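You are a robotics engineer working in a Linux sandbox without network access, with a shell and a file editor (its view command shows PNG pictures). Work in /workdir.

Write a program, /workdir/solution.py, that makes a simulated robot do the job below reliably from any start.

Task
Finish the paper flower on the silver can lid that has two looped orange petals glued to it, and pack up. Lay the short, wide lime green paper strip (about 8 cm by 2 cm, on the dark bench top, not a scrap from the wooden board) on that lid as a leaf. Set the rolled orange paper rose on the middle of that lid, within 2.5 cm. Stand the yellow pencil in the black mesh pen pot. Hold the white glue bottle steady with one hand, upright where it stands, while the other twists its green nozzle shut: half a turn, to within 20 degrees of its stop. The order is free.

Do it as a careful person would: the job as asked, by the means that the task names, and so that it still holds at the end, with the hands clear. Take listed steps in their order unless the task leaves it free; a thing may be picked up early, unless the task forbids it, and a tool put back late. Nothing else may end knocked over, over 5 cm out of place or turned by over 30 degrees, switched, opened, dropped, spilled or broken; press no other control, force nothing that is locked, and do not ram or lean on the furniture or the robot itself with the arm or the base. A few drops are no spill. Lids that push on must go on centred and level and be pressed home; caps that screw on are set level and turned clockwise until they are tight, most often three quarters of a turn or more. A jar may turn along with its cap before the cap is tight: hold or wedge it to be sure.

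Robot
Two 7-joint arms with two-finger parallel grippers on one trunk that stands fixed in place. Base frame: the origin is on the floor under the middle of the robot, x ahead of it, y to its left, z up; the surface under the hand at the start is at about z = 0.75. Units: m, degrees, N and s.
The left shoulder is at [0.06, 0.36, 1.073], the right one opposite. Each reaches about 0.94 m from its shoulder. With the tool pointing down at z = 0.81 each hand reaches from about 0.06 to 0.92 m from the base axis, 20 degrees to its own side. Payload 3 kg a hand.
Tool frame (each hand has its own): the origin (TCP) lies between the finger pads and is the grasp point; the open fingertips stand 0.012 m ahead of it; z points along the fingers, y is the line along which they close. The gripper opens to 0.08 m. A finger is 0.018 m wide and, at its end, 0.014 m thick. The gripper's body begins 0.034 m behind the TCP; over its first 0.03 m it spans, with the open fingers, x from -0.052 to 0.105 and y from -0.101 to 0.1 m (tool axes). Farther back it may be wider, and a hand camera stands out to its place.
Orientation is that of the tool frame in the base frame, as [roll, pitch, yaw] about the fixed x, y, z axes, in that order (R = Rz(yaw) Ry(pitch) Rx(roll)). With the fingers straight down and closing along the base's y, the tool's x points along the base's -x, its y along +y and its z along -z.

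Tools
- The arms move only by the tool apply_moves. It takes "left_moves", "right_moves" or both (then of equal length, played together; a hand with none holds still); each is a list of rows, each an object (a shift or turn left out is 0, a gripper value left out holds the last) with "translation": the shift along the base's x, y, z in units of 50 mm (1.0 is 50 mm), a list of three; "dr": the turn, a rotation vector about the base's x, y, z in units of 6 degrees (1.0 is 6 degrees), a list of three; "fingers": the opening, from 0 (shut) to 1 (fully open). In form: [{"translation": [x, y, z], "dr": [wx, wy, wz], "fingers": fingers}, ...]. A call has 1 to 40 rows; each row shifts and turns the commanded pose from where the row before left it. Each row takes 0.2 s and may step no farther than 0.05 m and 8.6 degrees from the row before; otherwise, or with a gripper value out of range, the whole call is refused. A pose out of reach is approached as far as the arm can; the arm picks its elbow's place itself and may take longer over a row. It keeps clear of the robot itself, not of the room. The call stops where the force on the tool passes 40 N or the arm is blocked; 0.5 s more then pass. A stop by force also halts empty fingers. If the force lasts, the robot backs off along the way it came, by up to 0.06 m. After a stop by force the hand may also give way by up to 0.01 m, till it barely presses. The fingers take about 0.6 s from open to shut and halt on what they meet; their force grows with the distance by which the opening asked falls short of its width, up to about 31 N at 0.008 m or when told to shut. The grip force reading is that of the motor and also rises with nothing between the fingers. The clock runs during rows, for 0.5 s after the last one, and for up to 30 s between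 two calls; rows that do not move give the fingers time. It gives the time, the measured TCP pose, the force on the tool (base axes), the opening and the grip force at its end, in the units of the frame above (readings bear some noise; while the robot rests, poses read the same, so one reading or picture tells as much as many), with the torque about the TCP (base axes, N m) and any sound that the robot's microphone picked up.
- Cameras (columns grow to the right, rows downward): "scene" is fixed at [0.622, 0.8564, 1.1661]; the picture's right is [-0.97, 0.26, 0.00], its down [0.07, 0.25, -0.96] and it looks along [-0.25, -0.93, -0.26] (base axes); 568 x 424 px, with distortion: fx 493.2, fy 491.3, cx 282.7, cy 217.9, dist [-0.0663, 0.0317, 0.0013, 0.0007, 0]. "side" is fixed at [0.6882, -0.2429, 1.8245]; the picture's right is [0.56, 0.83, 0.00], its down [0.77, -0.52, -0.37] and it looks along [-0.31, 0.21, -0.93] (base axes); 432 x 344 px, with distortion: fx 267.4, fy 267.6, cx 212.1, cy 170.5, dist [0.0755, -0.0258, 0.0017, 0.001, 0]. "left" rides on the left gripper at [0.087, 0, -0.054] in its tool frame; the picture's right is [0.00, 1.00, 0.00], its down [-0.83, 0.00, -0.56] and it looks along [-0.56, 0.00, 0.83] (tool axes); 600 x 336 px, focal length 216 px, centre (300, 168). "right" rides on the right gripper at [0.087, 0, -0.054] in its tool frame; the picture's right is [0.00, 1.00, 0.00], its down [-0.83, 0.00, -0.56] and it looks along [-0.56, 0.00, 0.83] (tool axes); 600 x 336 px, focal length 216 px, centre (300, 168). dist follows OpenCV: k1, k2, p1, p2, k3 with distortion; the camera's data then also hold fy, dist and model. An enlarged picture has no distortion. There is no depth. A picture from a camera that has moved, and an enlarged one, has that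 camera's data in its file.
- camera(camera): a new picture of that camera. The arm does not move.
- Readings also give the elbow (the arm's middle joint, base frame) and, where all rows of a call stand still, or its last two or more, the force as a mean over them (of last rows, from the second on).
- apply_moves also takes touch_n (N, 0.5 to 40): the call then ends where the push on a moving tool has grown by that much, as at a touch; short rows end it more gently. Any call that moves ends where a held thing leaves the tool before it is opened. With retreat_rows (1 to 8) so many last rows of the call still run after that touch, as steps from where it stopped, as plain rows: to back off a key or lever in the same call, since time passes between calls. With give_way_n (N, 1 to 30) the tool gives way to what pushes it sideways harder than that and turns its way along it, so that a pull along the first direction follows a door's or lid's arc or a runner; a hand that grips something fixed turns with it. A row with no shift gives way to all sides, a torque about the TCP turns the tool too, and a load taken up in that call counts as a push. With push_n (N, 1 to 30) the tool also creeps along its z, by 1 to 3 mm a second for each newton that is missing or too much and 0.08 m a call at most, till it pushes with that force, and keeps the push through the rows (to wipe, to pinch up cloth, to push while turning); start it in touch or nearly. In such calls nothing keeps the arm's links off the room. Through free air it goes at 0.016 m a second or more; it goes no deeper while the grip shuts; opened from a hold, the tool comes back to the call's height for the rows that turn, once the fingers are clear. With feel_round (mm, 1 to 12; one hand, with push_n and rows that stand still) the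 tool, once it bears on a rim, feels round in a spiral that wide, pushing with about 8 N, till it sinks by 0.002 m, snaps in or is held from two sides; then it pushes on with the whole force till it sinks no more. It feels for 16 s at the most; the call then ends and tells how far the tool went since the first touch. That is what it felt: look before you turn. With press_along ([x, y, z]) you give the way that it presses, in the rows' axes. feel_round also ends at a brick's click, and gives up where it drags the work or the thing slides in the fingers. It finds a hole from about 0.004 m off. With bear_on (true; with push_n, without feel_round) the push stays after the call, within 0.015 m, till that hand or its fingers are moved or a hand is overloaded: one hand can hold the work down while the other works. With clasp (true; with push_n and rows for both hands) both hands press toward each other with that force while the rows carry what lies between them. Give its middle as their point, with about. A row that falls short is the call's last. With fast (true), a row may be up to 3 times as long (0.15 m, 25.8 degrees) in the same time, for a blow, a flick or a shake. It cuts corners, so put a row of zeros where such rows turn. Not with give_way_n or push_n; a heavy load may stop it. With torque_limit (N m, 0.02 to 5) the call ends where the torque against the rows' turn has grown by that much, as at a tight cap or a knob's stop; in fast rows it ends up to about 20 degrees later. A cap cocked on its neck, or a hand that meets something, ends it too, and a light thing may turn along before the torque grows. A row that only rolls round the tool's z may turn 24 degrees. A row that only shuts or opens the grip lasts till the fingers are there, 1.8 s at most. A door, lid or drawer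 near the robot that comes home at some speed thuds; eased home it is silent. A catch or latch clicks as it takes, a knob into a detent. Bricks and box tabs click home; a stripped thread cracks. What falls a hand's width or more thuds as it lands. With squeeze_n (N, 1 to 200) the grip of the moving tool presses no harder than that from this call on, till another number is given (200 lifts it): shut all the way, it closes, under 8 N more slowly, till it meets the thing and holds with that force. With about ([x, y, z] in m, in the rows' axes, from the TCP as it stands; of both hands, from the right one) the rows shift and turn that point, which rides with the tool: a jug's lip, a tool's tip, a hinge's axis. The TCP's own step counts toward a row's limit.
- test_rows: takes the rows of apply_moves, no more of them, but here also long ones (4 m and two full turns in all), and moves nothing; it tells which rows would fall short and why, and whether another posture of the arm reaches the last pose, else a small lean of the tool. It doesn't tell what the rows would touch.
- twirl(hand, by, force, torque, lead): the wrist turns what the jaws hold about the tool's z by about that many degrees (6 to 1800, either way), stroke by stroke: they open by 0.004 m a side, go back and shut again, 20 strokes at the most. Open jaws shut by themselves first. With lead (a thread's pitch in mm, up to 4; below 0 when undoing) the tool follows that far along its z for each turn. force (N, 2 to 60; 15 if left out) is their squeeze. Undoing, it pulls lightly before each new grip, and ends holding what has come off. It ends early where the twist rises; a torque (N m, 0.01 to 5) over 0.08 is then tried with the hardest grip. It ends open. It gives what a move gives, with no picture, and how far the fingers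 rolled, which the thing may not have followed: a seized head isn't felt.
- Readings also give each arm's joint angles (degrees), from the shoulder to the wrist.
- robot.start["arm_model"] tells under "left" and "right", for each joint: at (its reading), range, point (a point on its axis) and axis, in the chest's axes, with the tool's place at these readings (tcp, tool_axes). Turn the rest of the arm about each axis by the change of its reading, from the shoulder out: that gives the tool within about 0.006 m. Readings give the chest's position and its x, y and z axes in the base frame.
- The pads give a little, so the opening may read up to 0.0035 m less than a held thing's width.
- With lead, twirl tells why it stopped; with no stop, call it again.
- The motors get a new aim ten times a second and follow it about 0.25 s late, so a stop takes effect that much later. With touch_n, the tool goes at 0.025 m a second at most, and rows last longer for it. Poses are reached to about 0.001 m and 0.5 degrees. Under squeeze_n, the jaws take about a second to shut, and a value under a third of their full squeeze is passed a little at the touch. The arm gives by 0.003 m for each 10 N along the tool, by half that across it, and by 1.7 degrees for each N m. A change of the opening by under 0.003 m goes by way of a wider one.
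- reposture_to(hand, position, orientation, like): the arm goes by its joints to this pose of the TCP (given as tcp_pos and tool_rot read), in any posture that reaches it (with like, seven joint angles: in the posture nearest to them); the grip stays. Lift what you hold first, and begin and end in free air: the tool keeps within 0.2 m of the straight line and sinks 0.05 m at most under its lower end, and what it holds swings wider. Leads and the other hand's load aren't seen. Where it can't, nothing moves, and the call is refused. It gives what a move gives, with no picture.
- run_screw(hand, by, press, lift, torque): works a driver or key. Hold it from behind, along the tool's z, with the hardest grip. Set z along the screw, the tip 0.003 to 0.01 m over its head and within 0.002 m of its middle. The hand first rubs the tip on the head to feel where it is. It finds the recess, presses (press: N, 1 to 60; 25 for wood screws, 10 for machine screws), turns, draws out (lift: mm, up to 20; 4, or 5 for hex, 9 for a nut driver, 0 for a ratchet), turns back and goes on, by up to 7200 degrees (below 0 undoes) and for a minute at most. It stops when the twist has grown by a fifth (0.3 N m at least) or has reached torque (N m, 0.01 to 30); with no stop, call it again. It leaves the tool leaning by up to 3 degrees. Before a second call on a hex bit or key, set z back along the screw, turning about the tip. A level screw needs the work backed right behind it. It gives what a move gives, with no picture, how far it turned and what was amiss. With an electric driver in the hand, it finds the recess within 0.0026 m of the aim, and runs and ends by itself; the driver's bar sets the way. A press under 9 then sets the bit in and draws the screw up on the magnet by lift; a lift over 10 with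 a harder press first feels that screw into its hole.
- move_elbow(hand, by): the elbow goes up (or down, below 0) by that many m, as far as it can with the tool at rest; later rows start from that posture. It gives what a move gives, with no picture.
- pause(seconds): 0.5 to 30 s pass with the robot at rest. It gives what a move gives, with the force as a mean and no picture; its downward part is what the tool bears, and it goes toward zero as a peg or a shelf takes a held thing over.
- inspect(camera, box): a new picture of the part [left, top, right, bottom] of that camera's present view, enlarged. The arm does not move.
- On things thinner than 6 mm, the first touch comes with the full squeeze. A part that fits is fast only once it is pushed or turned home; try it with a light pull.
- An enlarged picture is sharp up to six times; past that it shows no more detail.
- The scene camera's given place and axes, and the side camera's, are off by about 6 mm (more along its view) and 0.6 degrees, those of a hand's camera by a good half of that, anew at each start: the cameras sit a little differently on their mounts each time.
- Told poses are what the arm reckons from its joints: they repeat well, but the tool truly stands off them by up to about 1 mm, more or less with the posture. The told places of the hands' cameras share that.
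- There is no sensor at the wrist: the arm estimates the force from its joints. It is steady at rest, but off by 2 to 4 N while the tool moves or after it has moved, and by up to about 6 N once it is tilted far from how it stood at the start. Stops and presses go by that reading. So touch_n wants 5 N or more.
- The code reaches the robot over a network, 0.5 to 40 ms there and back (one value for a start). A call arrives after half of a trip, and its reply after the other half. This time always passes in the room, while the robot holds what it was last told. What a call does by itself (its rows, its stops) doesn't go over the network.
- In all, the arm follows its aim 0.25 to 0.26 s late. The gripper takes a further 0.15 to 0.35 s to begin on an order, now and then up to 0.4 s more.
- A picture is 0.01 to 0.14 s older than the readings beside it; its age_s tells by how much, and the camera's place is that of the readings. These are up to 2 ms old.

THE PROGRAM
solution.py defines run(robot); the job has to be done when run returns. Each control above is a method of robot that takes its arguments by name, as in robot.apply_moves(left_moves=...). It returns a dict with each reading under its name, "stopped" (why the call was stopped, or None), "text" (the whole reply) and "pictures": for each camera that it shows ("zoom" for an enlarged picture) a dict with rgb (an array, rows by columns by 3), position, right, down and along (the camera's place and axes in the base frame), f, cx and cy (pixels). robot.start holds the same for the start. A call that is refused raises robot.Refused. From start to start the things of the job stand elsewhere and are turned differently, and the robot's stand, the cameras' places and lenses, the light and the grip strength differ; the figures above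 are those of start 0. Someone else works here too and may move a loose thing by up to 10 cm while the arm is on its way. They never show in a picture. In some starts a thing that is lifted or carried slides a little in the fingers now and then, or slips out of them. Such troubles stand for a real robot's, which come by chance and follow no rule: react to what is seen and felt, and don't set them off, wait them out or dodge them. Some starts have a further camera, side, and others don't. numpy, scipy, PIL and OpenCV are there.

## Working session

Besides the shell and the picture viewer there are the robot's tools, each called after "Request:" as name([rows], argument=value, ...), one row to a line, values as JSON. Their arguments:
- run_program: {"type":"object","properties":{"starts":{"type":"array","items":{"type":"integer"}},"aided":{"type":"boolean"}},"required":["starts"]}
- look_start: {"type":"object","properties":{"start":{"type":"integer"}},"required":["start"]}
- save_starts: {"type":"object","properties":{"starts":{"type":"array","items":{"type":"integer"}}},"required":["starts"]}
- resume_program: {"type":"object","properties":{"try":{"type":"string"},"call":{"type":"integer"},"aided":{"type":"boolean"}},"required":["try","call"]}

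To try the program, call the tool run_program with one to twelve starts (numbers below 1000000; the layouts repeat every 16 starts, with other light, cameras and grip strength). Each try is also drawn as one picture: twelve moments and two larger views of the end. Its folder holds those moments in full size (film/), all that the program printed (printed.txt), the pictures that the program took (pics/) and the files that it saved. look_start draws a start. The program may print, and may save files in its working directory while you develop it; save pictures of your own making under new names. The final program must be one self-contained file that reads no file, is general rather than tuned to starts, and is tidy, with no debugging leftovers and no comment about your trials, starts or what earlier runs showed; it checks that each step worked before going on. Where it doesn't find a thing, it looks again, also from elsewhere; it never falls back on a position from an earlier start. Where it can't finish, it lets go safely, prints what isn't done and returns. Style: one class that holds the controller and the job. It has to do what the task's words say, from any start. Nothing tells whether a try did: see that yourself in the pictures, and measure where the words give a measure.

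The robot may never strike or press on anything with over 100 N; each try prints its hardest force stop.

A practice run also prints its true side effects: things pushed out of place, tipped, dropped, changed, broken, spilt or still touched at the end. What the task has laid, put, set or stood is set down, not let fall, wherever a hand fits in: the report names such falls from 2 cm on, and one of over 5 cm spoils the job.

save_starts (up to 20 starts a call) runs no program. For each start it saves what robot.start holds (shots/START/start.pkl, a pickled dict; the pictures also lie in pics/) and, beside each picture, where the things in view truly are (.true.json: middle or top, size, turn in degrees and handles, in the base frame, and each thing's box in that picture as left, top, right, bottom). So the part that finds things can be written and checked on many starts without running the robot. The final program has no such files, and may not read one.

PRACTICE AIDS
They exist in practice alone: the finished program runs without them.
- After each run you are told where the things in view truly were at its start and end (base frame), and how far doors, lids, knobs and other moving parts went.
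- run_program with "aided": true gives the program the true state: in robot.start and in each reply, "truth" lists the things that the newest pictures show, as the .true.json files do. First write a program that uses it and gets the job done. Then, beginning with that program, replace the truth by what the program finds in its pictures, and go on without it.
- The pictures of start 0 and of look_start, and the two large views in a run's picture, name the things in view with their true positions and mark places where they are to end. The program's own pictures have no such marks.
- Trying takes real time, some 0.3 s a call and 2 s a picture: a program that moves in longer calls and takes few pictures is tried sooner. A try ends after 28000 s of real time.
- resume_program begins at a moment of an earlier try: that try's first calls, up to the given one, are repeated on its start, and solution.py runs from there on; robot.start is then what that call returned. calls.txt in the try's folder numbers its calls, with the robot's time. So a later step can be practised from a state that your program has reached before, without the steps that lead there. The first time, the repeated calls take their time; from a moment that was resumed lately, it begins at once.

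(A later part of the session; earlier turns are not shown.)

```bash
cd /workdir && cat dev/src/3_eyes.py dev/src/4_tail.py
```

```text
    # ------------------------------------------------------------------ pictures

    def shot(self, hand, picture=None):
        """A picture of a hand's camera, with the hand's pose and opening."""
        if picture is None:
            picture = self.robot.camera(camera=hand)["pictures"][hand]
        return {
            "hand": hand, "rgb": picture["rgb"], "f": picture["f"],
            "centre": np.array([picture["cx"], picture["cy"]]) - 0.5,
            "position": np.array(picture["position"]),
            "axes": np.array([picture["right"], picture["down"], picture["along"]]),
            "tcp": self.position(hand), "tool": self.rotation(hand), "gap": self.gap(hand),
        }

    def calibrate(self, hand, shots):
        """Find how the camera sits on its mount from the open fingers, and its colours from the bench."""
        axes = shots[0]["axes"] @ shots[0]["tool"]
        lens = dict(shots[0], position=CAMERA, axes=axes)
        points, normals = [], []
        for (first, last, count), side in product(FINGER_EDGES, (1, -1)):
            edge = np.linspace(first, last, count) * [1, side, 1]
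            pixels = self.project(lens, edge)
            along = (pixels[-1] - pixels[0]) / np.linalg.norm(pixels[-1] - pixels[0])
            points += list(edge)
            normals += [side * np.array([along[1], -along[0]])] * count
        points, normals = np.array(points), np.array(normals)
        shift = np.zeros(3)
        for step, count, blur in ((0.001, 11, 1.5), (0.0003, 4, 0.8), (0.0001, 3, 0.6)):
            shifts = shift + step * np.array(list(product(range(-count, count + 1), repeat=3)))
            pixels = self.project(lens, points - shifts[:, None])
            score = 0
            for shot in shots:
                grey = cv2.GaussianBlur(np.log(shot["rgb"].mean(2, dtype=np.float32) + 10), (0, 0), blur)
                contrast = self.sample(grey, pixels + blur * normals) - self.sample(grey, pixels - blur * normals)
                score = score + np.clip(contrast, -0.1, 0.6).mean(1)
            shift = shifts[np.argmax(score)]
        self.camera_shift[hand] = shift

        pixels = np.concatenate([shot["rgb"][:220].reshape(-1, 3) for shot in shots]).astype(np.float32)
        high, low = pixels.max(1), pixels.min(1)
        bench = np.median(pixels[(low > 0.7 * high) & (high > 20) & (high < 115)], axis=0)
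        self.colour_gain[hand] = (np.array([1.03, 1.0, 0.98]) / bench).astype(np.float32)

    def view(self, shot):
        """The shot with its camera's true place and a mask for each colour; the bench has brightness 1."""
        hand = shot["hand"]
        view = dict(shot, position=shot["position"] + shot["tool"] @ self.camera_shift[hand])
        rgb = cv2.GaussianBlur(shot["rgb"] * self.colour_gain[hand], (0, 0), 0.6)
        hue, tint, light = cv2.split(cv2.cvtColor(rgb, cv2.COLOR_RGB2HSV))
        valid = np.ones(hue.shape, np.uint8)
        for side in (1, -1):
            finger = np.array([[x, side * (shot["gap"] / 2 + y), z] for x in (-0.011, 0.011)
                               for y, z in ((-0.001, 0.013), (0.016, 0.013), (-0.001, -0.04), (0.03, -0.03))])
            outline = self.project(view, shot["tcp"] + finger @ shot["tool"].T)
            cv2.fillConvexPoly(valid, cv2.convexHull(outline.astype(np.int32)), 0)
        light /= np.clip(np.median(light[(tint < 0.3) & (light < 2.5)]), 0.8, 1.8)
        masks = {
            "valid": valid,
            "dark": (tint < 0.38) & (light < 2.0),
            "pale": (tint < 0.3) & (light > 1.4),
            "silver": (tint < 0.22) & (light > 0.8),
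            "lime": (hue > 60) & (hue < 90) & (tint > 0.38) & (light > 1.3),
            "green": (hue > 90) & (hue < 175) & (tint > 0.35),
            "orange": (hue > 12) & (hue < 37) & (tint > 0.64),
            "yellow": (hue > 20) & (hue < 54) & (tint > 0.25) & (light > 1.25),
            "wood": (hue > 37) & (hue < 57) & (tint > 0.22) & (tint < 0.7) & (light > 1.0),
            "beige": (hue > 30) & (hue < 85) & (tint > 0.1) & (tint < 0.42) & (light > 1.2),
        }
        view.update({name: (mask * valid).astype(np.float32) for name, mask in masks.items()})
        view["light"] = np.log(light + 0.2)
        return view

    def look(self, hand):
        return self.view(self.shot(hand))

    def zoom(self, view, point, half_width):
        """An enlarged view of the surroundings of a point."""
        height, width = view["rgb"].shape[:2]
        depth = (point - view["position"]) @ view["axes"][2]
        half = np.array([width / height, 1]) * half_width * view["f"] / depth
        middle = self.project(view, point)
        box = np.clip(np.r_[middle - half, middle + half], 0, [width, height] * 2)
        reply = self.robot.inspect(camera=view["hand"], box=[int(edge) for edge in box])
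        return self.view(self.shot(view["hand"], reply["pictures"]["zoom"]))

    @staticmethod
    def project(view, points):
        local = (points - view["position"]) @ view["axes"].T
        return local[..., :2] / np.maximum(local[..., 2:], 1e-3) * view["f"] + view["centre"]

    @staticmethod
    def sample(image, pixels):
        return cv2.remap(image, pixels.astype(np.float32), None, cv2.INTER_LINEAR)

    @staticmethod
    def grid(low, high, step):
        """The x and y of the cells of a level map."""
        return np.stack(np.meshgrid(*[np.arange(a, b, step) for a, b in zip(low, high)], indexing="ij"), -1)

    @staticmethod
    def cell(grid):
        return grid[1, 0, 0] - grid[0, 0, 0]

    def level_map(self, view, layer, grid, z):
        """A layer of a view as it would look from above if it all lay at the height z."""
        return self.sample(view[layer], self.project(view, np.dstack([grid, np.full(grid.shape[:2], z)])))

    def ring(self, grid, inner, outer):
        """A ring-shaped averaging kernel, and the bearing of each of its cells in radians."""
        step = self.cell(grid)
        x, y = np.mgrid[(slice(-int(outer / step) - 1, int(outer / step) + 2),) * 2] * step
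        radius = np.hypot(x, y)
        kernel = np.clip((outer - radius) / step + 0.5, 0, 1) * np.clip((radius - inner) / step + 1, 0, 1)
        return (kernel / kernel.sum()).astype(np.float32), np.arctan2(y, x).astype(np.float32)

    def share(self, views, colour, grid, z, inner, outer):
        """For each cell, the share of a colour in the level ring around it."""
        kernel, _ = self.ring(grid, inner, outer)
        hits, seen = (cv2.filter2D(sum(self.level_map(view, layer, grid, z) for view in views), -1, kernel)
                      for layer in (colour, "valid"))
        return hits / np.maximum(seen, 0.7)

    def roundness(self, views, grid, z, radius, slack):
        """For each cell, how well the edges at that radius run round it, be they light or dark."""
        kernel, bearing = self.ring(grid, radius - slack, radius + slack)
        score, seen = 0, 0
        for view in views:
            valid = cv2.erode(self.level_map(view, "valid", grid, z), np.ones((5, 5)))
            dx, dy = np.gradient(cv2.GaussianBlur(self.level_map(view, "light", grid, z), (0, 0), 0.7))
            weight = valid / (dx ** 2 + dy ** 2 + 0.03 ** 2)
            score = score + cv2.filter2D((dx ** 2 - dy ** 2) * weight, -1, kernel * np.cos(2 * bearing))
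            score = score + cv2.filter2D(2 * dx * dy * weight, -1, kernel * np.sin(2 * bearing))
            seen = seen + cv2.filter2D(valid, -1, kernel)
        return score / np.maximum(seen, 0.8)

    def around(self, views, colour, centre, z, radii):
        """The share of a colour at each whole degree of bearing round a centre."""
        spokes = centre[:2] + self.heading(np.arange(360))[:, None] * np.array(radii)[:, None]
        hits, seen = (sum(self.level_map(view, layer, spokes, z) for view in views).mean(1)
                      for layer in (colour, "valid"))
        return hits / np.maximum(seen, 0.5)

    @staticmethod
    def main_bearing(profile, fold):
        """The bearing in which a profile peaks; with fold 2, the axis of two opposite peaks."""
        return np.degrees(np.angle(profile @ np.exp(1j * fold * np.radians(np.arange(360))))) / fold

    @staticmethod
    def peak(score, grid):
        best = np.unravel_index(np.argmax(score), score.shape)
        return score[best], grid[best]

    @staticmethod
    def disc(radius):
        return cv2.getStructuringElement(cv2.MORPH_ELLIPSE, (2 * round(radius) + 1,) * 2)

    def bars(self, mask, grid, least_area):
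        """Each blob of a mask with its middle, direction, length and mean width."""
        step = self.cell(grid)
        count, labels, stats, _ = cv2.connectedComponentsWithStats(mask.astype(np.uint8))
        for label, area in enumerate(stats[:count, cv2.CC_STAT_AREA] * step ** 2):
            if label and area > least_area:
                blob = labels == label
                mean = grid[blob].mean(0)
                along = np.linalg.eigh(np.cov(grid[blob].T))[1][:, 1]
                first, last = np.percentile((grid[blob] - mean) @ along, [1, 99])
                length = last - first + step
                yield blob, mean + along * (first + last) / 2, np.degrees(np.arctan2(*along[::-1])), length, area / length

    @staticmethod
    def lookup(area_map, points):
        """The values of a level or solid map of the whole work area at some points."""
        index = (points[..., :2] - WORK_AREA[0]) / (WORK_AREA[1] - WORK_AREA[0]) * area_map.shape[:2]
        if area_map.ndim == 3:
            index = np.concatenate([index, (points[..., 2:] - BENCH) / VOXEL - 1], -1)
        index = np.clip(np.round(index).astype(int), 0, np.array(area_map.shape) - 1)
        return area_map[tuple(np.moveaxis(index, -1, 0))]

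    # ------------------------------------------------------------------ finding things
    # The finder of each thing returns a score, 1 for a perfect match, and a place.

    def lime_paper(self, view, grid, level):
        """A level map of the lime paper, without the scraps of the board."""
        lime = self.level_map(view, "lime", grid, level + 0.001) > 0.5
        if level == BOARD:
            lime &= ~self.lookup(self.scraps, grid)
        return cv2.morphologyEx(lime.astype(np.uint8), cv2.MORPH_CLOSE, self.disc(0.004 / self.cell(grid)))

    def find_strip(self, views, grid):
        """A lime bar of the strip's size on the dark bench or, once it has been carried, on the board."""
        step, best = self.cell(grid), (0.0, None)
        expected, levels = (STRIP_LENGTH - 0.012, (BENCH, BOARD)) if "strip" in self.lifted else (STRIP_LENGTH, (BENCH,))
        for view, level in product(views, levels):
            dark = self.level_map(view, "dark", grid, level)
            for blob, middle, angle, length, width in self.bars(self.lime_paper(view, grid, level), grid, 0.0005):
                border = cv2.dilate(blob.astype(np.uint8), self.disc(0.012 / step)) > blob
                on_board = self.lookup(self.board, middle)
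                if on_board != (level == BOARD) or not (on_board or dark[border].mean() > 0.4):
                    continue
                score = 1 - abs(length - expected) / 0.08 - abs(width - STRIP_WIDTH) / 0.04
                if score > best[0]:
                    best = score, np.array([*middle, level, angle])
        return best

    def find_pleat(self, view):
        """How far from the strip's middle, along it, the pleat of an earlier pinch stands."""
        x, y, level, axis = self.places["strip"]
        run = np.arange(-0.028, 0.028, 0.0005)
        lines = [x, y] + run[:, None, None] * self.heading(axis) + np.outer([-0.004, 0, 0.004], self.heading(axis + 90))
        light = self.level_map(self.zoom(view, np.array([x, y, level]), 0.05), "light", lines, level + 0.003)
        return run[np.argmax(ndimage.gaussian_filter1d(np.abs(np.gradient(light.mean(1))), 4))]

    def leaf_shows(self, view):
        """True if lime paper lies on the lid without hanging far over its edge."""
        middle = self.places["lid"][:2]
        grid = self.grid(middle - 0.1, middle + 0.1, 0.001)
        radius = np.linalg.norm(grid - middle, axis=-1)
        return any(radius[blob].min() < 0.036 and radius[blob].max() < 0.064
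                   for blob, *_ in self.bars(self.lime_paper(view, grid, BOARD), grid, 0.0001))

    def find_pencil(self, views, grid):
        """A thin yellow bar, measured from end to end against the bench."""
        step, best, z = self.cell(grid), (0.0, None), BENCH + 2 * PENCIL_RADIUS
        for view in views:
            yellow = (self.level_map(view, "yellow", grid, z) > 0.4).astype(np.uint8)
            wide = cv2.morphologyEx(yellow, cv2.MORPH_OPEN, self.disc(0.009 / step))
            thin = yellow * (1 - cv2.dilate(wide, self.disc(0.005 / step)))
            thin = cv2.morphologyEx(thin, cv2.MORPH_CLOSE, self.disc(0.004 / step))
            for _, middle, angle, length, width in self.bars(thin, grid, 0.0003):
                if length < 0.09 or width > 0.013:
                    continue
                along, across = self.heading(angle), self.heading(angle + 90)
                run = np.arange(-0.11, 0.11, 0.001)
                lines = middle + run[:, None, None] * along + np.array([-0.012, 0, 0.012])[:, None] * across
                light = self.level_map(view, "light", lines, z)
                ridge = (light[:, 1] - light[:, ::2].max(1) > 0.25) | (np.abs(run) < length / 2)
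                pieces, _ = ndimage.label(ndimage.binary_closing(ridge, iterations=3))
                ends = run[pieces == pieces[len(run) // 2]][[0, -1]]
                flanks = self.level_map(view, "dark", lines, z)[np.abs(run) < length / 2, ::2].mean()
                score = 0.6 + 0.4 * flanks - abs(ends[1] - ends[0] - PENCIL_LENGTH) / 0.12
                if score > best[0]:
                    best = score, np.array([*(middle + ends.mean() * along), BENCH, angle])
        return best

    def find_pot(self, views, grid):
        """Two dark circles of the pot's size, one above the other."""
        rim = self.roundness(views, grid, BENCH + POT_HEIGHT - 0.001, POT_RADIUS - 0.001, 0.002)
        foot = self.roundness(views, grid, BENCH + 0.003, POT_RADIUS - 0.002, 0.002)
        dark = self.share(views, "dark", grid, BENCH + POT_HEIGHT / 2, 0, POT_RADIUS)
        score, middle = self.peak((rim + np.minimum(foot, rim)) * np.minimum(dark / 0.7, 1), grid)
        return score, np.array([*middle, BENCH, 0.0])

    def find_bottle(self, views, grid):
        """A green nozzle on a beige collar on a white oval body."""
        nozzle = self.share(views, "green", grid, BENCH + WING_HEIGHT, 0, 0.006)
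        collar = self.share(views, "beige", grid, BENCH + COLLAR_HEIGHT - 0.004, 0.009, 0.014)
        body = self.share(views, "pale", grid, BENCH + SHOULDER_HEIGHT, 0.014, 0.026)
        nozzle -= 2 * self.share(views, "green", grid, BENCH + WING_HEIGHT, 0.016, 0.024)
        score, middle = self.peak(nozzle * np.minimum(0.2 + collar / 0.5, 1) * np.minimum(body / 0.25, 1), grid)
        return score, np.array([*middle, BENCH, self.places["bottle"][3] if "bottle" in self.places else 0.0])

    def measure_bottle(self, view):
        """From right above: the middle of the collar, the axis of the body and that of the nozzle's wings."""
        middle = self.places["bottle"][:2]
        views = [self.zoom(view, np.array([*middle, BENCH + COLLAR_HEIGHT]), 0.034)]
        grid = self.grid(middle - 0.025, middle + 0.025, 0.00025)
        collar = self.share(views, "beige", grid, BENCH + COLLAR_HEIGHT, 0.01, BOTTLE_DEPTH / 2)
        _, middle = self.peak(self.roundness(views, grid, BENCH + COLLAR_HEIGHT, BOTTLE_DEPTH / 2, 0.0004) * collar, grid)
        body = self.around(views, "pale", middle, BENCH + SHOULDER_HEIGHT, np.linspace(0.019, 0.026, 8))
        wings = self.around(views, "green", middle, BENCH + WING_HEIGHT, np.linspace(0.0078, 0.0094, 8))
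        wings *= np.roll(wings, 180)
        if wings.max() < 0.2:
            raise RuntimeError("the nozzle's wings do not show")
        return middle, self.main_bearing(np.minimum(body, np.roll(body, 180)), 2), self.main_bearing(wings, 2)

    def find_lid(self, views, grid):
        """A silver disc on the wood with orange at its edge only; its direction is that of the petals."""
        z = BOARD + LID_HEIGHT
        edge = self.share(views, "silver", grid, z, LID_RADIUS - 0.008, LID_RADIUS)
        wood = self.share(views, "wood", grid, z, LID_RADIUS + 0.001, LID_RADIUS + 0.008)
        petals = self.share(views, "orange", grid, z + 0.015, 0.032, 0.055)
        score = np.minimum(edge * wood, 2 * edge - 0.6) / 0.6 * np.minimum(petals / 0.08, 1)
        inside = sum(self.share(views, colour, grid, z, 0, 0.018) for colour in ("silver", "lime"))
        if "rose" in self.set_down:
            inside += self.share(views, "orange", grid, z + 0.015, 0, 0.018)
        score, middle = self.peak(score * np.minimum(inside / 0.9, 1) ** 2, grid)
        petals = self.around(views, "orange", middle, z + 0.015, np.linspace(0.038, 0.055, 8))
        return score, np.array([*middle, BOARD, self.main_bearing(petals, 1)])

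    def find_rose(self, views, grid):
        """An orange disc of the rose's size that is not the pair of petals."""
        best = 0.0, None
        for level in (BOARD, BENCH):
            z = level + 0.7 * ROSE_HEIGHT
            score = (self.share(views, "orange", grid, z, 0, ROSE_RADIUS - 0.002)
                     - self.share(views, "orange", grid, z, ROSE_RADIUS + 0.001, ROSE_RADIUS + 0.008))
            score *= self.lookup(self.board, grid) == (level == BOARD)
            if "lid" in self.places:
                lid = self.places["lid"]
                score *= np.linalg.norm(grid - lid[:2] - 0.045 * self.heading(lid[3]), axis=-1) > 0.024
            score, middle = self.peak(score, grid)
            if score > best[0]:
                best = score, np.array([*middle, level, 0.0])
        return best

    def update(self, name, views, near=None):
        """Find a thing in the views, anywhere or near a point, and note its place. True if it shows."""
        # The least score that counts is higher where the whole bench is searched.
        finder, least_near, least_anywhere = {
            "lid": (self.find_lid, 0.5, 0.62), "rose": (self.find_rose, 0.6, 0.6),
            "strip": (self.find_strip, 0.55, 0.55), "pencil": (self.find_pencil, 0.6, 0.6),
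            "pot": (self.find_pot, 0.58, 0.88), "bottle": (self.find_bottle, 0.2, 0.45),
        }[name]
        grid = self.grid(*WORK_AREA, 0.002) if near is None else self.grid(near - 0.15, near + 0.15, 0.001)
        score, place = finder(views, grid)
        if score < (least_anywhere if near is None else least_near):
            return False
        if name in self.places and name in ("strip", "pencil"):
            place[3] = self.nearest(place[3], self.places[name][3], 180)
        self.places[name] = place
        return True

    def confirm(self, name, hand, slack=0.015):
        """Look at a thing again and correct its place; give up the move if it is gone or far off."""
        view, before = self.look(hand), self.places[name]
        if not self.update(name, [view], before[:2]):
            del self.places[name]
            raise RuntimeError(f"the {name} is not where it was")
        change = self.places[name] - before
        if np.linalg.norm(change[:3]) > slack or abs(change[3]) > 20:
            raise RuntimeError(f"the {name} has moved")
        return view

    def tour(self, stations):
        """Shots from the stations, by one hand after the other."""
        shots = []
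        for hand in HANDS:
            route = [self.mirrored(station, hand) for station in stations]
            self.begin([(hand,)], lambda _: route, OPEN)
            for station in route:
                self.move(hand, station, gap=OPEN)
                shots.append(self.shot(hand))
        return shots

    def locate(self, *names):
        """Search for those of the things whose place is not known, from more than one side if need be."""
        for stations in (SURVEY, SECOND_SURVEY):
            if any(name not in self.places for name in names):
                views = [self.view(shot) for shot in self.tour(stations)]
                for name in names:
                    if name not in self.places:
                        self.update(name, views)
        for name in names:
            if name not in self.places:
                raise RuntimeError(f"the {name} is nowhere to be seen")

    def survey(self):
        """Set the cameras right, map the bench and find the things of the job."""
        if self.free_space is not None:
            return
        shots = self.first_shots + self.tour(SURVEY)
        for hand in HANDS:
            self.calibrate(hand, [shot for shot in shots if shot["hand"] == hand])
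        views = [self.view(shot) for shot in shots]
        self.map_board(views)
        for name in ("lid", "rose", "strip", "pencil", "pot", "bottle"):
            self.update(name, views[len(self.first_shots):])
        self.map_clutter(views)

    def map_board(self, views):
        """Note where the wooden board is and which lime scraps lie on it."""
        grid = self.grid(*WORK_AREA, 0.004)
        wood = self.share(views, "wood", grid, BOARD, 0, 0.006) > 0.55
        wood = cv2.morphologyEx(wood.astype(np.uint8), cv2.MORPH_OPEN, self.disc(2))
        self.board = ndimage.binary_fill_holes(cv2.morphologyEx(wood, cv2.MORPH_CLOSE, self.disc(18)))
        self.scraps = self.share(views, "lime", grid, BOARD, 0, 0.008) > 0.1

    def map_clutter(self, views):
        """Space is free where a camera saw bare bench, board or cloth through it; note how far the rest is."""
        grid = self.grid(*WORK_AREA, VOXEL)
        heights = BENCH + VOXEL * np.arange(1, 18)
        free = np.zeros(grid.shape[:2] + heights.shape, bool)
        for view in views:
            rough = cv2.blur(np.abs(view["light"] - cv2.blur(view["light"], (5, 5))), (5, 5)) > 0.06
            for surface, size, top in ((view["dark"] * ~rough, 5, BENCH), (view["wood"], 2, BOARD),
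                                       (view["pale"], 18, BENCH + 0.015)):
                bare = dict(view, bare=cv2.morphologyEx(surface, cv2.MORPH_OPEN, self.disc(size)))
                for layer in np.flatnonzero(heights > top):
                    free[..., layer] |= self.level_map(bare, "bare", grid, heights[layer]) > 0.5
        for x, y, _, _ in self.places.values():
            free[np.linalg.norm(grid - [x, y], axis=-1) < 0.06] = True
        free[grid[..., 0] < 0.24] = True
        free[self.lookup(self.board, grid)] &= heights > BOARD + VOXEL / 2
        self.free_space = ndimage.distance_transform_edt(np.logical_or.accumulate(free, axis=-1), VOXEL)


def run(robot):
    PaperFlowerJob(robot).run()
```

```bash
cd /workdir && cat dev/hook.py dev/ed.py dev/ld.py dev/alltest.py dev/sh.py dev/rep.py; ls runs | tail -30; ls dev
```

```text
import pickle, time, traceback
np.set_printoptions(precision=3, suppress=True, linewidth=220)
NAMES=dict(lid='can lid with two petals',rose='paper rose',strip='paper strip',pencil='pencil',pot='pen pot',bottle='glue bottle',nozzle='glue nozzle')
class Spy:
    def __init__(s,robot):
        s.r=robot; s.start=robot.start; s.Refused=robot.Refused; s.T={}; s.n=0; s.f=open('log.txt','w'); s.t=0; s.note(robot.start)
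    def log(s,*a): print(f'[{s.n} t{s.t:.0f}]',*a,file=s.f,flush=True)
    def note(s,r):
        s.t=r.get('time',s.t); L=s.T.get(NAMES['lid'])
        for t in r.get('truth') or []:
            if t['name']=='paper strip':
                c=np.array(t.get('own_corners',[[0,0,0]]*4)); e=sorted(np.linalg.norm(c-np.roll(c,1,0),axis=1))
                if L and t['centre'][0]>L['centre'][0]+0.03 and t['centre'][1]<L['centre'][1]-0.08: continue
            s.T[t['name']]=t
    def __getattr__(s,k):
        def f(**a):
            s.n+=1
            try: r=getattr(s.r,k)(**a)
            except s.r.Refused as e: s.log('REFUSED',k,str(e)[:200]); raise
            s.note(r)
            if r.get('stopped') and 'as was asked' not in r['stopped']: s.log('STOP',k,r['stopped'][:300])
            if k=='test_rows' and any('short' in x for x in r): s.log('SHORT',r['text'][:300].replace('\n',' '))
            for key in r:
                if 'sound' in key or 'micro' in key: s.log('SOUND',r[key])
            return r
        return f
class Dev(PaperFlowerJob):
    def __init__(s,robot):
        super().__init__(robot); s.shots=[]
    def shot(s,hand,picture=None):
        x=super().shot(hand,picture)
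        if hasattr(s,'shots'): s.shots.append(dict(x,n=s.robot.n,truth=dict(s.robot.T),places={k:v.copy() for k,v in s.places.items()}))
        return x
    def update(s,name,views,near=None):
        F=getattr(PaperFlowerJob,'find_'+name); box={}
        def g(v,gr): box['r']=F(s,v,gr); return box['r']
        setattr(s,'find_'+name,g); ok=super().update(name,views,near); sc,p=box['r']; t=s.robot.T.get(NAMES[name])
        e='' if t is None or p is None else f"err {np.round((p[:2]-t['centre'][:2])*1000,1)} "+' '.join(f'{k} {t[k]}' for k in('tilt','lies_open') if t.get(k))
        s.robot.log('see',name,ok,f'{sc:.2f}',p,e); return ok
    def begin(s,options,route,gap,target=None,load=None,beside=None):
        o=super().begin(options,route,gap,target,load,beside); s.robot.log('begin',target,o,s.joints(o[0]).round().astype(int),'cost',s.best); return o
    def rank(s,*a,**k):
        r=super().rank(*a,**k); s.best=(round(float(r[0][0]),1),len(r)) if r else None; return r
    def grip(s,hand,force):
        g=super().grip(hand,force); s.robot.log('grip',hand,g,s.readings[hand+'_grip_force'],s.station(hand),s.readings[hand+'_wrist_force']); return g
    def lower(s,hand,station,beyond=0.0,gently=0.008):
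        r=super().lower(hand,station,beyond,gently); s.robot.log('lower',r,f'dz {1000*(s.position(hand)[2]-station[2]):.1f} gap',s.gap(hand),s.readings[hand+'_wrist_force']); return r
    def leaf_shows(s,view):
        r=super().leaf_shows(view); s.robot.log('leaf',r); return r
    def stroke(s,*a):
        s.robot.log('stroke from',round(s.nozzle_turn)); super().stroke(*a)
    def find_pleat(s,view):
        r=super().find_pleat(view); s.robot.log('pleat',r); return r
    def read_nozzle(s,view):
        super().read_nozzle(view); T=s.robot.T; b=T.get('glue bottle'); p=s.places['bottle']
        s.robot.log('nozzle',f'{s.nozzle_turn:.0f}','' if not b else f"true {180-T.get('glue nozzle',{}).get('now',-1):.0f} err {np.round((p[:2]-b['centre'][:2])*1000,1)} axis {s.nearest(p[3]-b['yaw'],0,180):.0f} yaw {b['yaw']} tilt {b['tilt']}")
    def let_go(s):
        s.robot.log('SETBACK',traceback.format_exc(limit=-3).strip().split('\n')[-1][:200],[f.name for f in traceback.extract_tb(__import__('sys').exc_info()[2])]); super().let_go()
    def attempt(s,what,step):
        if ONLY and not any(w in what for w in ONLY): return True
        s.robot.log('==',what); return super().attempt(what,step)
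ONLY=()
def run(robot):
    J=Dev(Spy(robot))
    try: J.run()
    finally:
        J.robot.log('end cpu',round(time.process_time())); pickle.dump(dict(start=robot.start,shots=J.shots),open('shots.pkl','wb'))
def ed(name,*pairs):
    p='/workdir/dev/src/'+{'h':'0_head','j':'1_job','a':'2_arms','e':'3_eyes'}[name]+'.py'; s=open(p).read()
    for a,b in zip(pairs[::2],pairs[1::2]):
        if isinstance(a,tuple):
            i=s.index(a[0]); j=s.index(a[1],i) if a[1] else len(s); s=s[:i]+b+s[j:]
        else:
            assert s.count(a)==1,(s.count(a),a); s=s.replace(a,b)
    open(p,'w').write(s)
import sys,pickle,types
sys.path.insert(0,'dev'); from vis import *
np.set_printoptions(precision=3,suppress=True,linewidth=200)
def load(r):
    d=pickle.load(open(f'runs/{r}/shots.pkl','rb')); J=PaperFlowerJob(types.SimpleNamespace(start=d['start'])); S=d['shots']
    first=J.first_shots+S[:4 if r<'015' else 6]
    for h in HANDS: J.calibrate(h,[s for s in first if s['hand']==h])
    V=[J.view(s) for s in first]; J.map_board(V); J.V=V
    def at(n):
        s=[s for s in S if s['n']==n][0]; J.places={k:v.copy() for k,v in s['places'].items()}; return J.view(s)
    return J,at,S
exec(open('dev/ld.py').read())
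import glob,re,multiprocessing as mp
NAMES=dict(lid='can lid with two petals',rose='paper rose',pot='pen pot',bottle='glue bottle')
WHICH=sys.argv[1].split(',')
def one(r):
    J,at,S=load(r); out=[]; ns=4 if r<'015' else 6; by={s['n']:s for s in S}
    for l in open(f'runs/{r}/log.txt'):
        m=re.match(r'\[(\d+) t\d+\] see (\w+) ',l)
        if not m or m[2] not in WHICH or int(m[1]) not in by: continue
        n,name=int(m[1]),m[2]; s=by[n]; t=s['truth'].get(NAMES[name])
        if t is None or t.get('tilt',0)>20: continue
        c=np.array(t['centre'][:2]); survey=n==S[ns-1]['n']
        if not survey and s['tcp'][2]>1.075 and abs(s['gap']-0.08)<0.002 and abs(abs(s['tcp'][1])-0.2)<0.003: continue
        v=at(n); V=J.V[2:] if survey else [v]
        if survey: J.places={'lid':np.array([*s['truth'][NAMES['lid']]['centre'][:2],0.79,20])}
        grid=J.grid(*WORK_AREA,0.002) if survey else J.grid(c-0.15,c+0.15,0.001); box=[]
        J.peak=lambda sc,g:(box.append(sc),PaperFlowerJob.peak(sc,g))[1]
        _,p=getattr(J,'find_'+name)(V,grid); sc=np.max(box,0); d=np.linalg.norm(grid-c,axis=-1); f=np.where(d>0.03,sc,-9); k=np.unravel_index(f.argmax(),f.shape)
        out.append((name+(' survey' if survey else ''),r,n,float(sc[d<0.008].max()),float(f.max()),tuple((grid[k]-c).round(2).tolist()),float(np.linalg.norm(p[:2]-c))))
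    return out
if __name__=='__main__':
    R=sorted(f.split('/')[1] for f in glob.glob('runs/0*/shots.pkl') if f.split('/')[1]>=(sys.argv[2] if len(sys.argv)>2 else '011'))
    with mp.Pool(2) as p: O=sum(p.map(one,R),[])
    for name in sorted({o[0] for o in O}):
        Q=[o for o in O if o[0]==name]
        print(name,len(Q),'true',np.percentile([o[3] for o in Q],[0,5,50]).round(2),'false',np.percentile([o[4] for o in Q],[50,95,100]).round(2),'err',np.percentile([o[6] for o in Q],[50,90]).round(4))
        print('   low',[(o[1][1:],o[2],round(o[3],2)) for o in sorted(Q,key=lambda o:o[3])[:3]],'\n   false',[(o[1][1:],o[2],round(o[4],2),o[5]) for o in sorted(Q,key=lambda o:-o[4])[:3]])
import sys,pickle,cv2,numpy as np
# usage: sh.py cols  run:n[:x0,y0,x1,y1] ...
ims=[];C={}
for a in sys.argv[2:]:
    r,n,*b=a.split(':')
    if r not in C: C[r]=pickle.load(open(f'runs/{r}/shots.pkl','rb'))['shots']
    s=[s for s in C[r] if s['n']==int(n)][0]; im=s['rgb'][...,::-1].copy()
    if b: x0,y0,x1,y1=map(int,b[0].split(',')); im=cv2.resize(im[y0:y1,x0:x1],(600,336),interpolation=cv2.INTER_CUBIC)
    cv2.putText(im,a,(3,12),0,.45,(0,255,255),1); ims.append(im)
c=int(sys.argv[1])
while len(ims)%c: ims.append(ims[0]*0)
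cv2.imwrite('/tmp/a.png',np.vstack([np.hstack(ims[i:i+c]) for i in range(0,len(ims),c)]))
import sys,glob,re
# short digest of the logs of one batch
for f in sorted(glob.glob(f'runs/{sys.argv[1]}_*/log.txt'),key=lambda f:int(re.findall(r'start(\d+)',f)[0])):
    L=open(f).read().split('\n'); print(f.split('/')[1],L[-2])
    for l in L:
        if re.search('SETBACK|STOP|REFUSED|SHORT|SOUND|False [0-9]',l): print('   ',l[:int(sys.argv[2]) if len(sys.argv)>2 else 190])
007_start5
008_start5
009_start17
009_start19
009_start20
009_start24
009_start30
009_start31
011_start1
011_start5
012_start0
012_start10
012_start15
012_start3
012_start4
012_start8
013_start3
014_start2
014_start32
014_start35
014_start36
014_start6
014_start7
015_start35
016_start11
016_start12
016_start13
016_start14
016_start48
016_start9
alltest.py
e1.py
e2.py
e3.py
e4.py
ed.py
hook.py
ld.py
lib.py
lidtest.py
mc.py
rep.py
sh.py
src
t1.py
t2.py
t3.py
t4.py
tv.py
tv2.py
tv3.py
vis.py
```

Request:
run_program(starts=[9,11,16,52,26,47], aided=true)

```text
start 9: the program ran to its end; ended at 205 s after 138 calls; force stops 0; side effects: none; picture: runs/017_start9/film.png
truly, at the start (base frame, m): paper strip middle [0.48, -0.2, 0.75], its own corners [[0.439, -0.189, 0.75], [0.438, -0.209, 0.75], [0.521, -0.211, 0.75], [0.522, -0.192, 0.75]], 100% lying open; can lid with two petals middle [0.759, -0.119, 0.791], turned -90.0 degrees; paper rose middle [0.745, 0.02, 0.801], turned 82.0 degrees; pencil middle [0.362, -0.076, 0.753], turned -18.0 degrees; pen pot middle [0.334, 0.079, 0.799], turned -10.0 degrees; glue bottle middle [0.557, -0.141, 0.808], turned -146.0 degrees; glue nozzle middle [0.557, -0.141, 0.879], turned to 180.0 degrees (shut 0.0, open 180.0); glue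 gun switch middle [0.671, 0.445, 0.907], slid to 0.0 (shut 0.0, open 0.012); hot glue stick middle [0.631, 0.438, 0.884], slid to 0.0 (shut 0.0, open 0.044); tassel stand middle [0.772, 0.167, 0.838], turned -90.0 degrees; paper scrap middle [0.724, 0.2, 0.79], its own corners [[0.714, 0.206, 0.79], [0.719, 0.194, 0.79], [0.729, 0.186, 0.79], [0.733, 0.212, 0.79]], 100% lying open; paper scrap middle [0.742, 0.175, 0.79], its own corners [[0.734, 0.211, 0.79], [0.723, 0.141, 0.79], [0.748, 0.133, 0.79], [0.764, 0.216, 0.79]], 100% lying open; glue bottle collar middle [0.557, -0.141, 0.861], turned -146.0 degrees; glue gun middle [0.721, 0.453, 0.838], turned 10.0 degrees; glue gun trigger middle [0.716, 0.453, 0.849], slid to -0.0 (shut 0.0, open 0.01); paper scrap middle [0.818, 0.206, 0.79], its own corners [[0.813, 0.226, 0.79], [0.81, 0.191, 0.79], [0.823, 0.18, 0.79], [0.828, 0.228, 0.79]], 100% lying open
truly, at the end (base frame, m): paper strip middle [0.741, -0.125, 0.793], its own corners [[0.718, -0.146, 0.792], [0.735, -0.156, 0.792], [0.768, -0.099, 0.792], [0.752, -0.089, 0.792]], 92% lying open; can lid with two petals middle [0.76, -0.119, 0.791], turned -90.0 degrees; paper rose middle [0.761, -0.119, 0.803], turned 72.0 degrees; pencil middle [0.323, 0.087, 0.823], turned 139.0 degrees; pen pot middle [0.334, 0.079, 0.799], turned -10.0 degrees; glue bottle middle [0.557, -0.14, 0.808], turned -135.0 degrees; glue nozzle middle [0.557, -0.14, 0.879], turned to 0.0 degrees (shut 0.0, open 180.0); water bowl middle [0.39, 0.61, 0.778], turned -90.0 degrees
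truly, parts that move: glue nozzle turns from 0 (shut) to 180 (open) degrees: 180 at the start, -0 to 180 on the way, 0 at the end; glue gun switch slides from 0 (shut) to 12 (open) mm: 0 at the start, 0 to 0 on the way, 0 at the end; hot glue stick slides from 0 (shut) to 44 (open) mm: 0 at the start, 0 to 0 on the way, 0 at the end; glue gun trigger slides from 0 (shut) to 10 (open) mm: -0 at the start, -0 to -0 on the way, -0 at the end
All done.

start 11: the program ran to its end; ended at 202 s after 138 calls; force stops 0; side effects: none; picture: runs/017_start11/film.png
truly, at the start (base frame, m): paper strip middle [0.48, -0.2, 0.75], its own corners [[0.439, -0.189, 0.75], [0.438, -0.208, 0.75], [0.521, -0.211, 0.75], [0.522, -0.192, 0.75]], 100% lying open; can lid with two petals middle [0.76, -0.119, 0.791], turned -90.0 degrees; paper rose middle [0.694, 0.043, 0.801], turned -65.0 degrees; pencil middle [0.46, -0.025, 0.753], turned -95.0 degrees; pen pot middle [0.409, 0.241, 0.799], turned 177.0 degrees; glue bottle middle [0.549, -0.117, 0.808], turned -109.0 degrees; glue nozzle middle [0.549, -0.117, 0.879], turned to 180.0 degrees (shut 0.0, open 180.0); glue bottle collar middle [0.549, -0.117, 0.861], turned -109.0 degrees; glue gun switch middle [0.67, 0.445, 0.907], slid to 0.0 (shut 0.0, open 0.012); hot glue stick middle [0.631, 0.438, 0.884], slid to 0.0 (shut 0.0, open 0.044); tassel stand middle [0.772, 0.167, 0.838], turned -90.0 degrees; paper scrap middle [0.724, 0.2, 0.79], its own corners [[0.714, 0.207, 0.79], [0.719, 0.194, 0.79], [0.729, 0.186, 0.79], [0.733, 0.212, 0.79]], 100% lying open
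truly, at the end (base frame, m): paper strip middle [0.728, -0.121, 0.793], its own corners [[0.702, -0.142, 0.791], [0.719, -0.153, 0.792], [0.756, -0.095, 0.792], [0.74, -0.085, 0.792]], 94% lying open; can lid with two petals middle [0.76, -0.119, 0.791], turned -90.0 degrees; paper rose middle [0.762, -0.12, 0.803], turned -77.0 degrees; pencil middle [0.411, 0.257, 0.824], turned -93.0 degrees; pen pot middle [0.409, 0.241, 0.799], turned 177.0 degrees; glue bottle middle [0.548, -0.116, 0.808], turned -110.0 degrees; glue nozzle middle [0.548, -0.116, 0.879], turned to 0.0 degrees (shut 0.0, open 180.0); water bowl middle [0.39, 0.61, 0.778], turned -90.0 degrees
truly, parts that move: glue nozzle turns from 0 (shut) to 180 (open) degrees: 180 at the start, -0 to 180 on the way, 0 at the end; glue gun switch slides from 0 (shut) to 12 (open) mm: 0 at the start, 0 to 0 on the way, 0 at the end; hot glue stick slides from 0 (shut) to 44 (open) mm: 0 at the start, 0 to 0 on the way, 0 at the end; glue gun trigger slides from 0 (shut) to 10 (open) mm: -0 at the start, -0 to -0 on the way, -0 at the end
All done.

start 16: the program ran to its end; ended at 204 s after 138 calls; force stops 0; side effects: none; picture: runs/017_start16/film.png
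truly, at the start (base frame, m): paper strip middle [0.48, -0.25, 0.75], its own corners [[0.439, -0.239, 0.75], [0.438, -0.258, 0.75], [0.521, -0.261, 0.75], [0.522, -0.242, 0.75]], 100% lying open; can lid with two petals middle [0.76, -0.169, 0.791], turned -90.0 degrees; paper rose middle [0.729, -0.002, 0.801], turned -21.0 degrees; pencil middle [0.371, -0.004, 0.753], turned -61.0 degrees; pen pot middle [0.463, 0.284, 0.799], turned 138.0 degrees; glue bottle middle [0.45, -0.311, 0.808], turned -116.0 degrees; glue nozzle middle [0.45, -0.311, 0.879], turned to 180.0 degrees (shut 0.0, open 180.0); glue bottle collar middle [0.45, -0.311, 0.861], turned -116.0 degrees; tassel stand middle [0.772, 0.117, 0.838], turned -90.0 degrees; paper scrap middle [0.724, 0.15, 0.79], its own corners [[0.714, 0.157, 0.79], [0.719, 0.144, 0.79], [0.729, 0.136, 0.79], [0.733, 0.162, 0.79]], 100% lying open; paper scrap middle [0.742, 0.125, 0.79], its own corners [[0.734, 0.161, 0.79], [0.723, 0.091, 0.79], [0.748, 0.083, 0.79], [0.764, 0.167, 0.79]], 100% lying open; glue gun switch middle [0.67, 0.395, 0.907], slid to 0.0 (shut 0.0, open 0.012); hot glue stick middle [0.631, 0.388, 0.884], slid to 0.0 (shut 0.0, open 0.044); paper basket middle [0.872, 0.098, 0.832], turned -110.0 degrees; paper scrap middle [0.818, 0.156, 0.79], its own corners [[0.812, 0.176, 0.79], [0.81, 0.141, 0.79], [0.823, 0.13, 0.79], [0.827, 0.178, 0.79]], 100% lying open; paper scrap middle [0.863, 0.163, 0.79], its own corners [[0.83, 0.18, 0.79], [0.825, 0.133, 0.79], [0.9, 0.15, 0.79], [0.898, 0.188, 0.79]], 100% lying open
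truly, at the end (base frame, m): paper strip middle [0.742, -0.173, 0.792], its own corners [[0.769, -0.144, 0.792], [0.752, -0.135, 0.792], [0.717, -0.198, 0.792], [0.734, -0.208, 0.792]], 99% lying open; can lid with two petals middle [0.76, -0.169, 0.791], turned -90.0 degrees; paper rose middle [0.76, -0.168, 0.803], turned -35.0 degrees; pencil middle [0.467, 0.298, 0.823], turned 87.0 degrees; pen pot middle [0.463, 0.284, 0.799], turned 138.0 degrees; glue bottle middle [0.45, -0.311, 0.808], turned -116.0 degrees; glue nozzle middle [0.45, -0.311, 0.879], turned to 0.0 degrees (shut 0.0, open 180.0); water bowl middle [0.39, 0.56, 0.778], turned -90.0 degrees; glue bottle collar middle [0.45, -0.311, 0.861], turned -116.0 degrees
truly, parts that move: glue nozzle turns from 0 (shut) to 180 (open) degrees: 180 at the start, -0 to 180 on the way, 0 at the end; glue gun switch slides from 0 (shut) to 12 (open) mm: 0 at the start, 0 to 0 on the way, 0 at the end; hot glue stick slides from 0 (shut) to 44 (open) mm: 0 at the start, 0 to 0 on the way, 0 at the end; glue gun trigger slides from 0 (shut) to 10 (open) mm: -0 at the start, -0 to -0 on the way, -0 at the end
All done.

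start 52: the program ran to its end; ended at 226 s after 152 calls; force stops 0; side effects: none; picture: runs/017_start52/film.png
truly, at the start (base frame, m): paper strip middle [0.429, -0.2, 0.75], its own corners [[0.387, -0.194, 0.75], [0.388, -0.213, 0.75], [0.471, -0.207, 0.75], [0.47, -0.188, 0.75]], 100% lying open; can lid with two petals middle [0.709, -0.119, 0.791], turned -90.0 degrees; paper rose middle [0.685, 0.063, 0.801], turned 128.0 degrees; pencil middle [0.294, -0.046, 0.753], turned -160.0 degrees; pen pot middle [0.459, 0.274, 0.799], turned -68.0 degrees; glue bottle middle [0.446, -0.226, 0.808], turned -118.0 degrees; glue nozzle middle [0.446, -0.226, 0.879], turned to 180.0 degrees (shut 0.0, open 180.0); glue bottle collar middle [0.446, -0.226, 0.861], turned -118.0 degrees; tassel stand middle [0.722, 0.167, 0.838], turned -90.0 degrees; paper scrap middle [0.674, 0.2, 0.79], its own corners [[0.664, 0.206, 0.79], [0.669, 0.194, 0.79], [0.679, 0.186, 0.79], [0.683, 0.212, 0.79]], 100% lying open; paper scrap middle [0.692, 0.175, 0.79], its own corners [[0.684, 0.211, 0.79], [0.673, 0.141, 0.79], [0.698, 0.133, 0.79], [0.714, 0.217, 0.79]], 100% lying open; glue gun switch middle [0.621, 0.445, 0.907], slid to 0.0 (shut 0.0, open 0.012); hot glue stick middle [0.581, 0.438, 0.884], slid to 0.0 (shut 0.0, open 0.044); paper basket middle [0.822, 0.148, 0.832], turned -110.0 degrees; paper scrap middle [0.768, 0.206, 0.79], its own corners [[0.763, 0.226, 0.79], [0.76, 0.191, 0.79], [0.773, 0.18, 0.79], [0.778, 0.228, 0.79]], 100% lying open
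truly, at the end (base frame, m): paper strip middle [0.693, -0.12, 0.792], its own corners [[0.724, -0.145, 0.792], [0.732, -0.128, 0.792], [0.668, -0.097, 0.792], [0.659, -0.114, 0.792]], 99% lying open; can lid with two petals middle [0.71, -0.119, 0.791], turned -90.0 degrees; paper rose middle [0.712, -0.119, 0.803], turned 116.0 degrees; pencil middle [0.453, 0.288, 0.825], turned -66.0 degrees; pen pot middle [0.459, 0.274, 0.799], turned -68.0 degrees; glue bottle middle [0.448, -0.243, 0.808], turned -108.0 degrees; glue nozzle middle [0.448, -0.243, 0.879], turned to 0.0 degrees (shut 0.0, open 180.0); water bowl middle [0.34, 0.61, 0.778], turned -90.0 degrees; hot glue stick middle [0.581, 0.438, 0.884], slid to 0.0 (shut 0.0, open 0.044); glue gun switch middle [0.621, 0.445, 0.907], slid to 0.0 (shut 0.0, open 0.012)
truly, parts that move: glue nozzle turns from 0 (shut) to 180 (open) degrees: 180 at the start, -0 to 180 on the way, 0 at the end; glue gun switch slides from 0 (shut) to 12 (open) mm: 0 at the start, 0 to 0 on the way, 0 at the end; hot glue stick slides from 0 (shut) to 44 (open) mm: 0 at the start, 0 to 0 on the way, 0 at the end; glue gun trigger slides from 0 (shut) to 10 (open) mm: -0 at the start, -0 to -0 on the way, -0 at the end
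All done.

start 26: the program ran to its end; ended at 230 s after 152 calls; force stops 0; side effects: none; picture: runs/017_start26/film.png
truly, at the start (base frame, m): paper strip middle [0.43, -0.2, 0.75], its own corners [[0.389, -0.189, 0.75], [0.388, -0.208, 0.75], [0.471, -0.211, 0.75], [0.472, -0.192, 0.75]], 100% lying open; can lid with two petals middle [0.71, -0.119, 0.791], turned -90.0 degrees; paper rose middle [0.665, -0.022, 0.801], turned -175.0 degrees; pencil middle [0.462, 0.033, 0.753], turned 124.0 degrees; pen pot middle [0.275, 0.046, 0.799], turned -10.0 degrees; glue bottle middle [0.49, -0.171, 0.808], turned 56.0 degrees; glue nozzle middle [0.49, -0.171, 0.879], turned to 180.0 degrees (shut 0.0, open 180.0); glue bottle collar middle [0.49, -0.171, 0.861], turned 56.0 degrees; can lid middle [0.775, -0.315, 0.791], turned -90.0 degrees; tassel stand middle [0.722, 0.167, 0.838], turned -90.0 degrees; paper sheet middle [0.62, -0.22, 0.751], its own corners [[0.59, -0.108, 0.75], [0.567, -0.329, 0.751], [0.654, -0.335, 0.751], [0.671, -0.108, 0.75]], 100% lying open; flower stand middle [0.852, -0.323, 0.861], turned -90.0 degrees; paper strip middle [0.782, -0.272, 0.794], its own corners [[0.794, -0.231, 0.791], [0.754, -0.303, 0.8], [0.771, -0.313, 0.8], [0.811, -0.241, 0.792]], 100% lying open; paper strip middle [0.784, -0.273, 0.795], its own corners [[0.793, -0.232, 0.792], [0.757, -0.305, 0.801], [0.775, -0.314, 0.801], [0.811, -0.24, 0.792]], 100% lying open; paper strip middle [0.757, -0.229, 0.792], its own corners [[0.715, -0.221, 0.792], [0.715, -0.241, 0.792], [0.798, -0.238, 0.793], [0.798, -0.218, 0.792]], 100% lying open; ruler middle [0.735, -0.204, 0.791], turned -121.0 degrees
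truly, at the end (base frame, m): paper strip middle [0.7, -0.108, 0.793], its own corners [[0.67, -0.091, 0.792], [0.665, -0.11, 0.793], [0.736, -0.127, 0.793], [0.741, -0.108, 0.796]], 99% lying open; can lid with two petals middle [0.709, -0.119, 0.791], turned -90.0 degrees; paper rose middle [0.711, -0.119, 0.804], turned -157.0 degrees; pencil middle [0.26, 0.051, 0.825], turned -23.0 degrees; pen pot middle [0.275, 0.046, 0.799], turned -10.0 degrees; glue bottle middle [0.491, -0.162, 0.808], turned 66.0 degrees; glue nozzle middle [0.491, -0.162, 0.879], turned to 0.0 degrees (shut 0.0, open 180.0); water bowl middle [0.34, 0.61, 0.778], turned -90.0 degrees; hot glue stick middle [0.581, 0.438, 0.884], slid to 0.0 (shut 0.0, open 0.044)
truly, parts that move: glue nozzle turns from 0 (shut) to 180 (open) degrees: 180 at the start, -0 to 180 on the way, 0 at the end; hot glue stick slides from 0 (shut) to 44 (open) mm: 0 at the start, 0 to 0 on the way, 0 at the end; glue gun switch slides from 0 (shut) to 12 (open) mm: 0 at the start, 0 to 0 on the way, 0 at the end; glue gun trigger slides from 0 (shut) to 10 (open) mm: -0 at the start, -0 to -0 on the way, -0 at the end
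All done.

start 47: the program ran to its end; ended at 231 s after 157 calls; force stops 0; side effects: none; picture: runs/017_start47/film.png
truly, at the start (base frame, m): paper strip middle [0.43, -0.2, 0.75], its own corners [[0.389, -0.189, 0.75], [0.388, -0.208, 0.75], [0.471, -0.211, 0.75], [0.472, -0.192, 0.75]], 100% lying open; can lid with two petals middle [0.71, -0.119, 0.791], turned -90.0 degrees; paper rose middle [0.697, 0.071, 0.801], turned -166.0 degrees; pencil middle [0.259, -0.052, 0.753], turned 139.0 degrees; pen pot middle [0.392, -0.069, 0.799], turned 90.0 degrees; glue bottle middle [0.45, 0.021, 0.808], turned 122.0 degrees; glue nozzle middle [0.45, 0.021, 0.879], turned to 180.0 degrees (shut 0.0, open 180.0); glue bottle collar middle [0.45, 0.021, 0.861], turned 122.0 degrees; glue gun switch middle [0.62, 0.445, 0.907], slid to 0.0 (shut 0.0, open 0.012); hot glue stick middle [0.581, 0.438, 0.884], slid to 0.0 (shut 0.0, open 0.044); ruler middle [0.735, -0.204, 0.791], turned -121.0 degrees; paper strip middle [0.757, -0.229, 0.792], its own corners [[0.715, -0.221, 0.792], [0.715, -0.241, 0.792], [0.798, -0.238, 0.793], [0.798, -0.218, 0.792]], 100% lying open; flower stand middle [0.852, -0.323, 0.861], turned -90.0 degrees; paper strip middle [0.785, -0.27, 0.795], its own corners [[0.792, -0.228, 0.792], [0.761, -0.304, 0.803], [0.779, -0.311, 0.803], [0.81, -0.236, 0.792]], 100% lying open; paper strip middle [0.782, -0.272, 0.794], its own corners [[0.794, -0.231, 0.791], [0.754, -0.303, 0.8], [0.771, -0.313, 0.8], [0.811, -0.241, 0.792]], 100% lying open; paper strip middle [0.784, -0.273, 0.795], its own corners [[0.793, -0.232, 0.792], [0.757, -0.305, 0.801], [0.775, -0.314, 0.801], [0.811, -0.24, 0.792]], 100%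 lying open
truly, at the end (base frame, m): paper strip middle [0.308, -0.208, 0.75], its own corners [[0.267, -0.198, 0.75], [0.267, -0.217, 0.75], [0.35, -0.218, 0.75], [0.35, -0.198, 0.75]], 100% lying open; can lid with two petals middle [0.71, -0.119, 0.791], turned -90.0 degrees; paper rose middle [0.697, 0.071, 0.801], turned -166.0 degrees; pencil middle [0.454, -0.11, 0.823], turned -171.0 degrees; pen pot middle [0.468, -0.112, 0.799], turned 90.0 degrees; glue bottle middle [0.45, 0.021, 0.808], turned 122.0 degrees; glue nozzle middle [0.45, 0.021, 0.879], turned to 0.0 degrees (shut 0.0, open 180.0); water bowl middle [0.34, 0.61, 0.778], turned -90.0 degrees; hot glue stick middle [0.581, 0.438, 0.884], slid to 0.0 (shut 0.0, open 0.044)
truly, parts that move: glue nozzle turns from 0 (shut) to 180 (open) degrees: 180 at the start, -0 to 180 on the way, 0 at the end; glue gun switch slides from 0 (shut) to 12 (open) mm: 0 at the start, 0 to 0 on the way, 0 at the end; hot glue stick slides from 0 (shut) to 44 (open) mm: 0 at the start, 0 to 0 on the way, 0 at the end; glue gun trigger slides from 0 (shut) to 10 (open) mm: -0 at the start, -0 to -0 on the way, -0 at the end
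Could not yet lay the strip on the lid: the right hand fell short
Could not yet lay the strip on the lid: the right hand fell short
Could not yet lay the strip on the lid: the right hand fell short
Could not yet lay the strip on the lid: the right hand fell short
Could not yet lay the strip on the lid: the right hand fell short
Could not yet lay the strip on the lid: the right hand fell short
Could not yet lay the strip on the lid: the right hand fell short
Could not yet lay the strip on the lid: the right hand fell short
Could not yet set the rose on the lid: the right hand fell short
Could not yet set the rose on the lid: the right hand fell short
Could not yet set the rose on the lid: the right hand fell short
Could not yet set the rose on the lid: the right hand fell short
Could not yet set the rose on the lid: the right hand fell short
Could not yet set the rose on the lid: the right hand fell short
Could not yet set the rose on the lid: the right hand fell short
Could not yet set the rose on the lid: the right hand fell short
Could not yet lay the strip on the lid: the right hand fell short
Could not yet lay the strip on the lid: the right hand fell short
Could not yet lay the strip on the lid: the right hand fell short
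Could not yet lay the strip on the lid: the right hand fell short
Could not yet lay the strip on the lid: the right hand fell short
Could not yet lay the strip on the lid: the right hand fell short
Could not yet lay the strip on the lid: the right hand fell short
Could not yet lay the strip on the lid: the right hand fell short
Could not yet take the hands away: the right hand fell short
Could not yet take the hands away: the right hand fell short
Could not yet take the hands away: the right hand fell short
Could not yet take the hands away: the right hand fell short
Could not yet take the hands away: the right hand fell short
Could not yet take the hands away: the right hand fell short
Not done: lay the strip on the lid; set the rose on the lid
```

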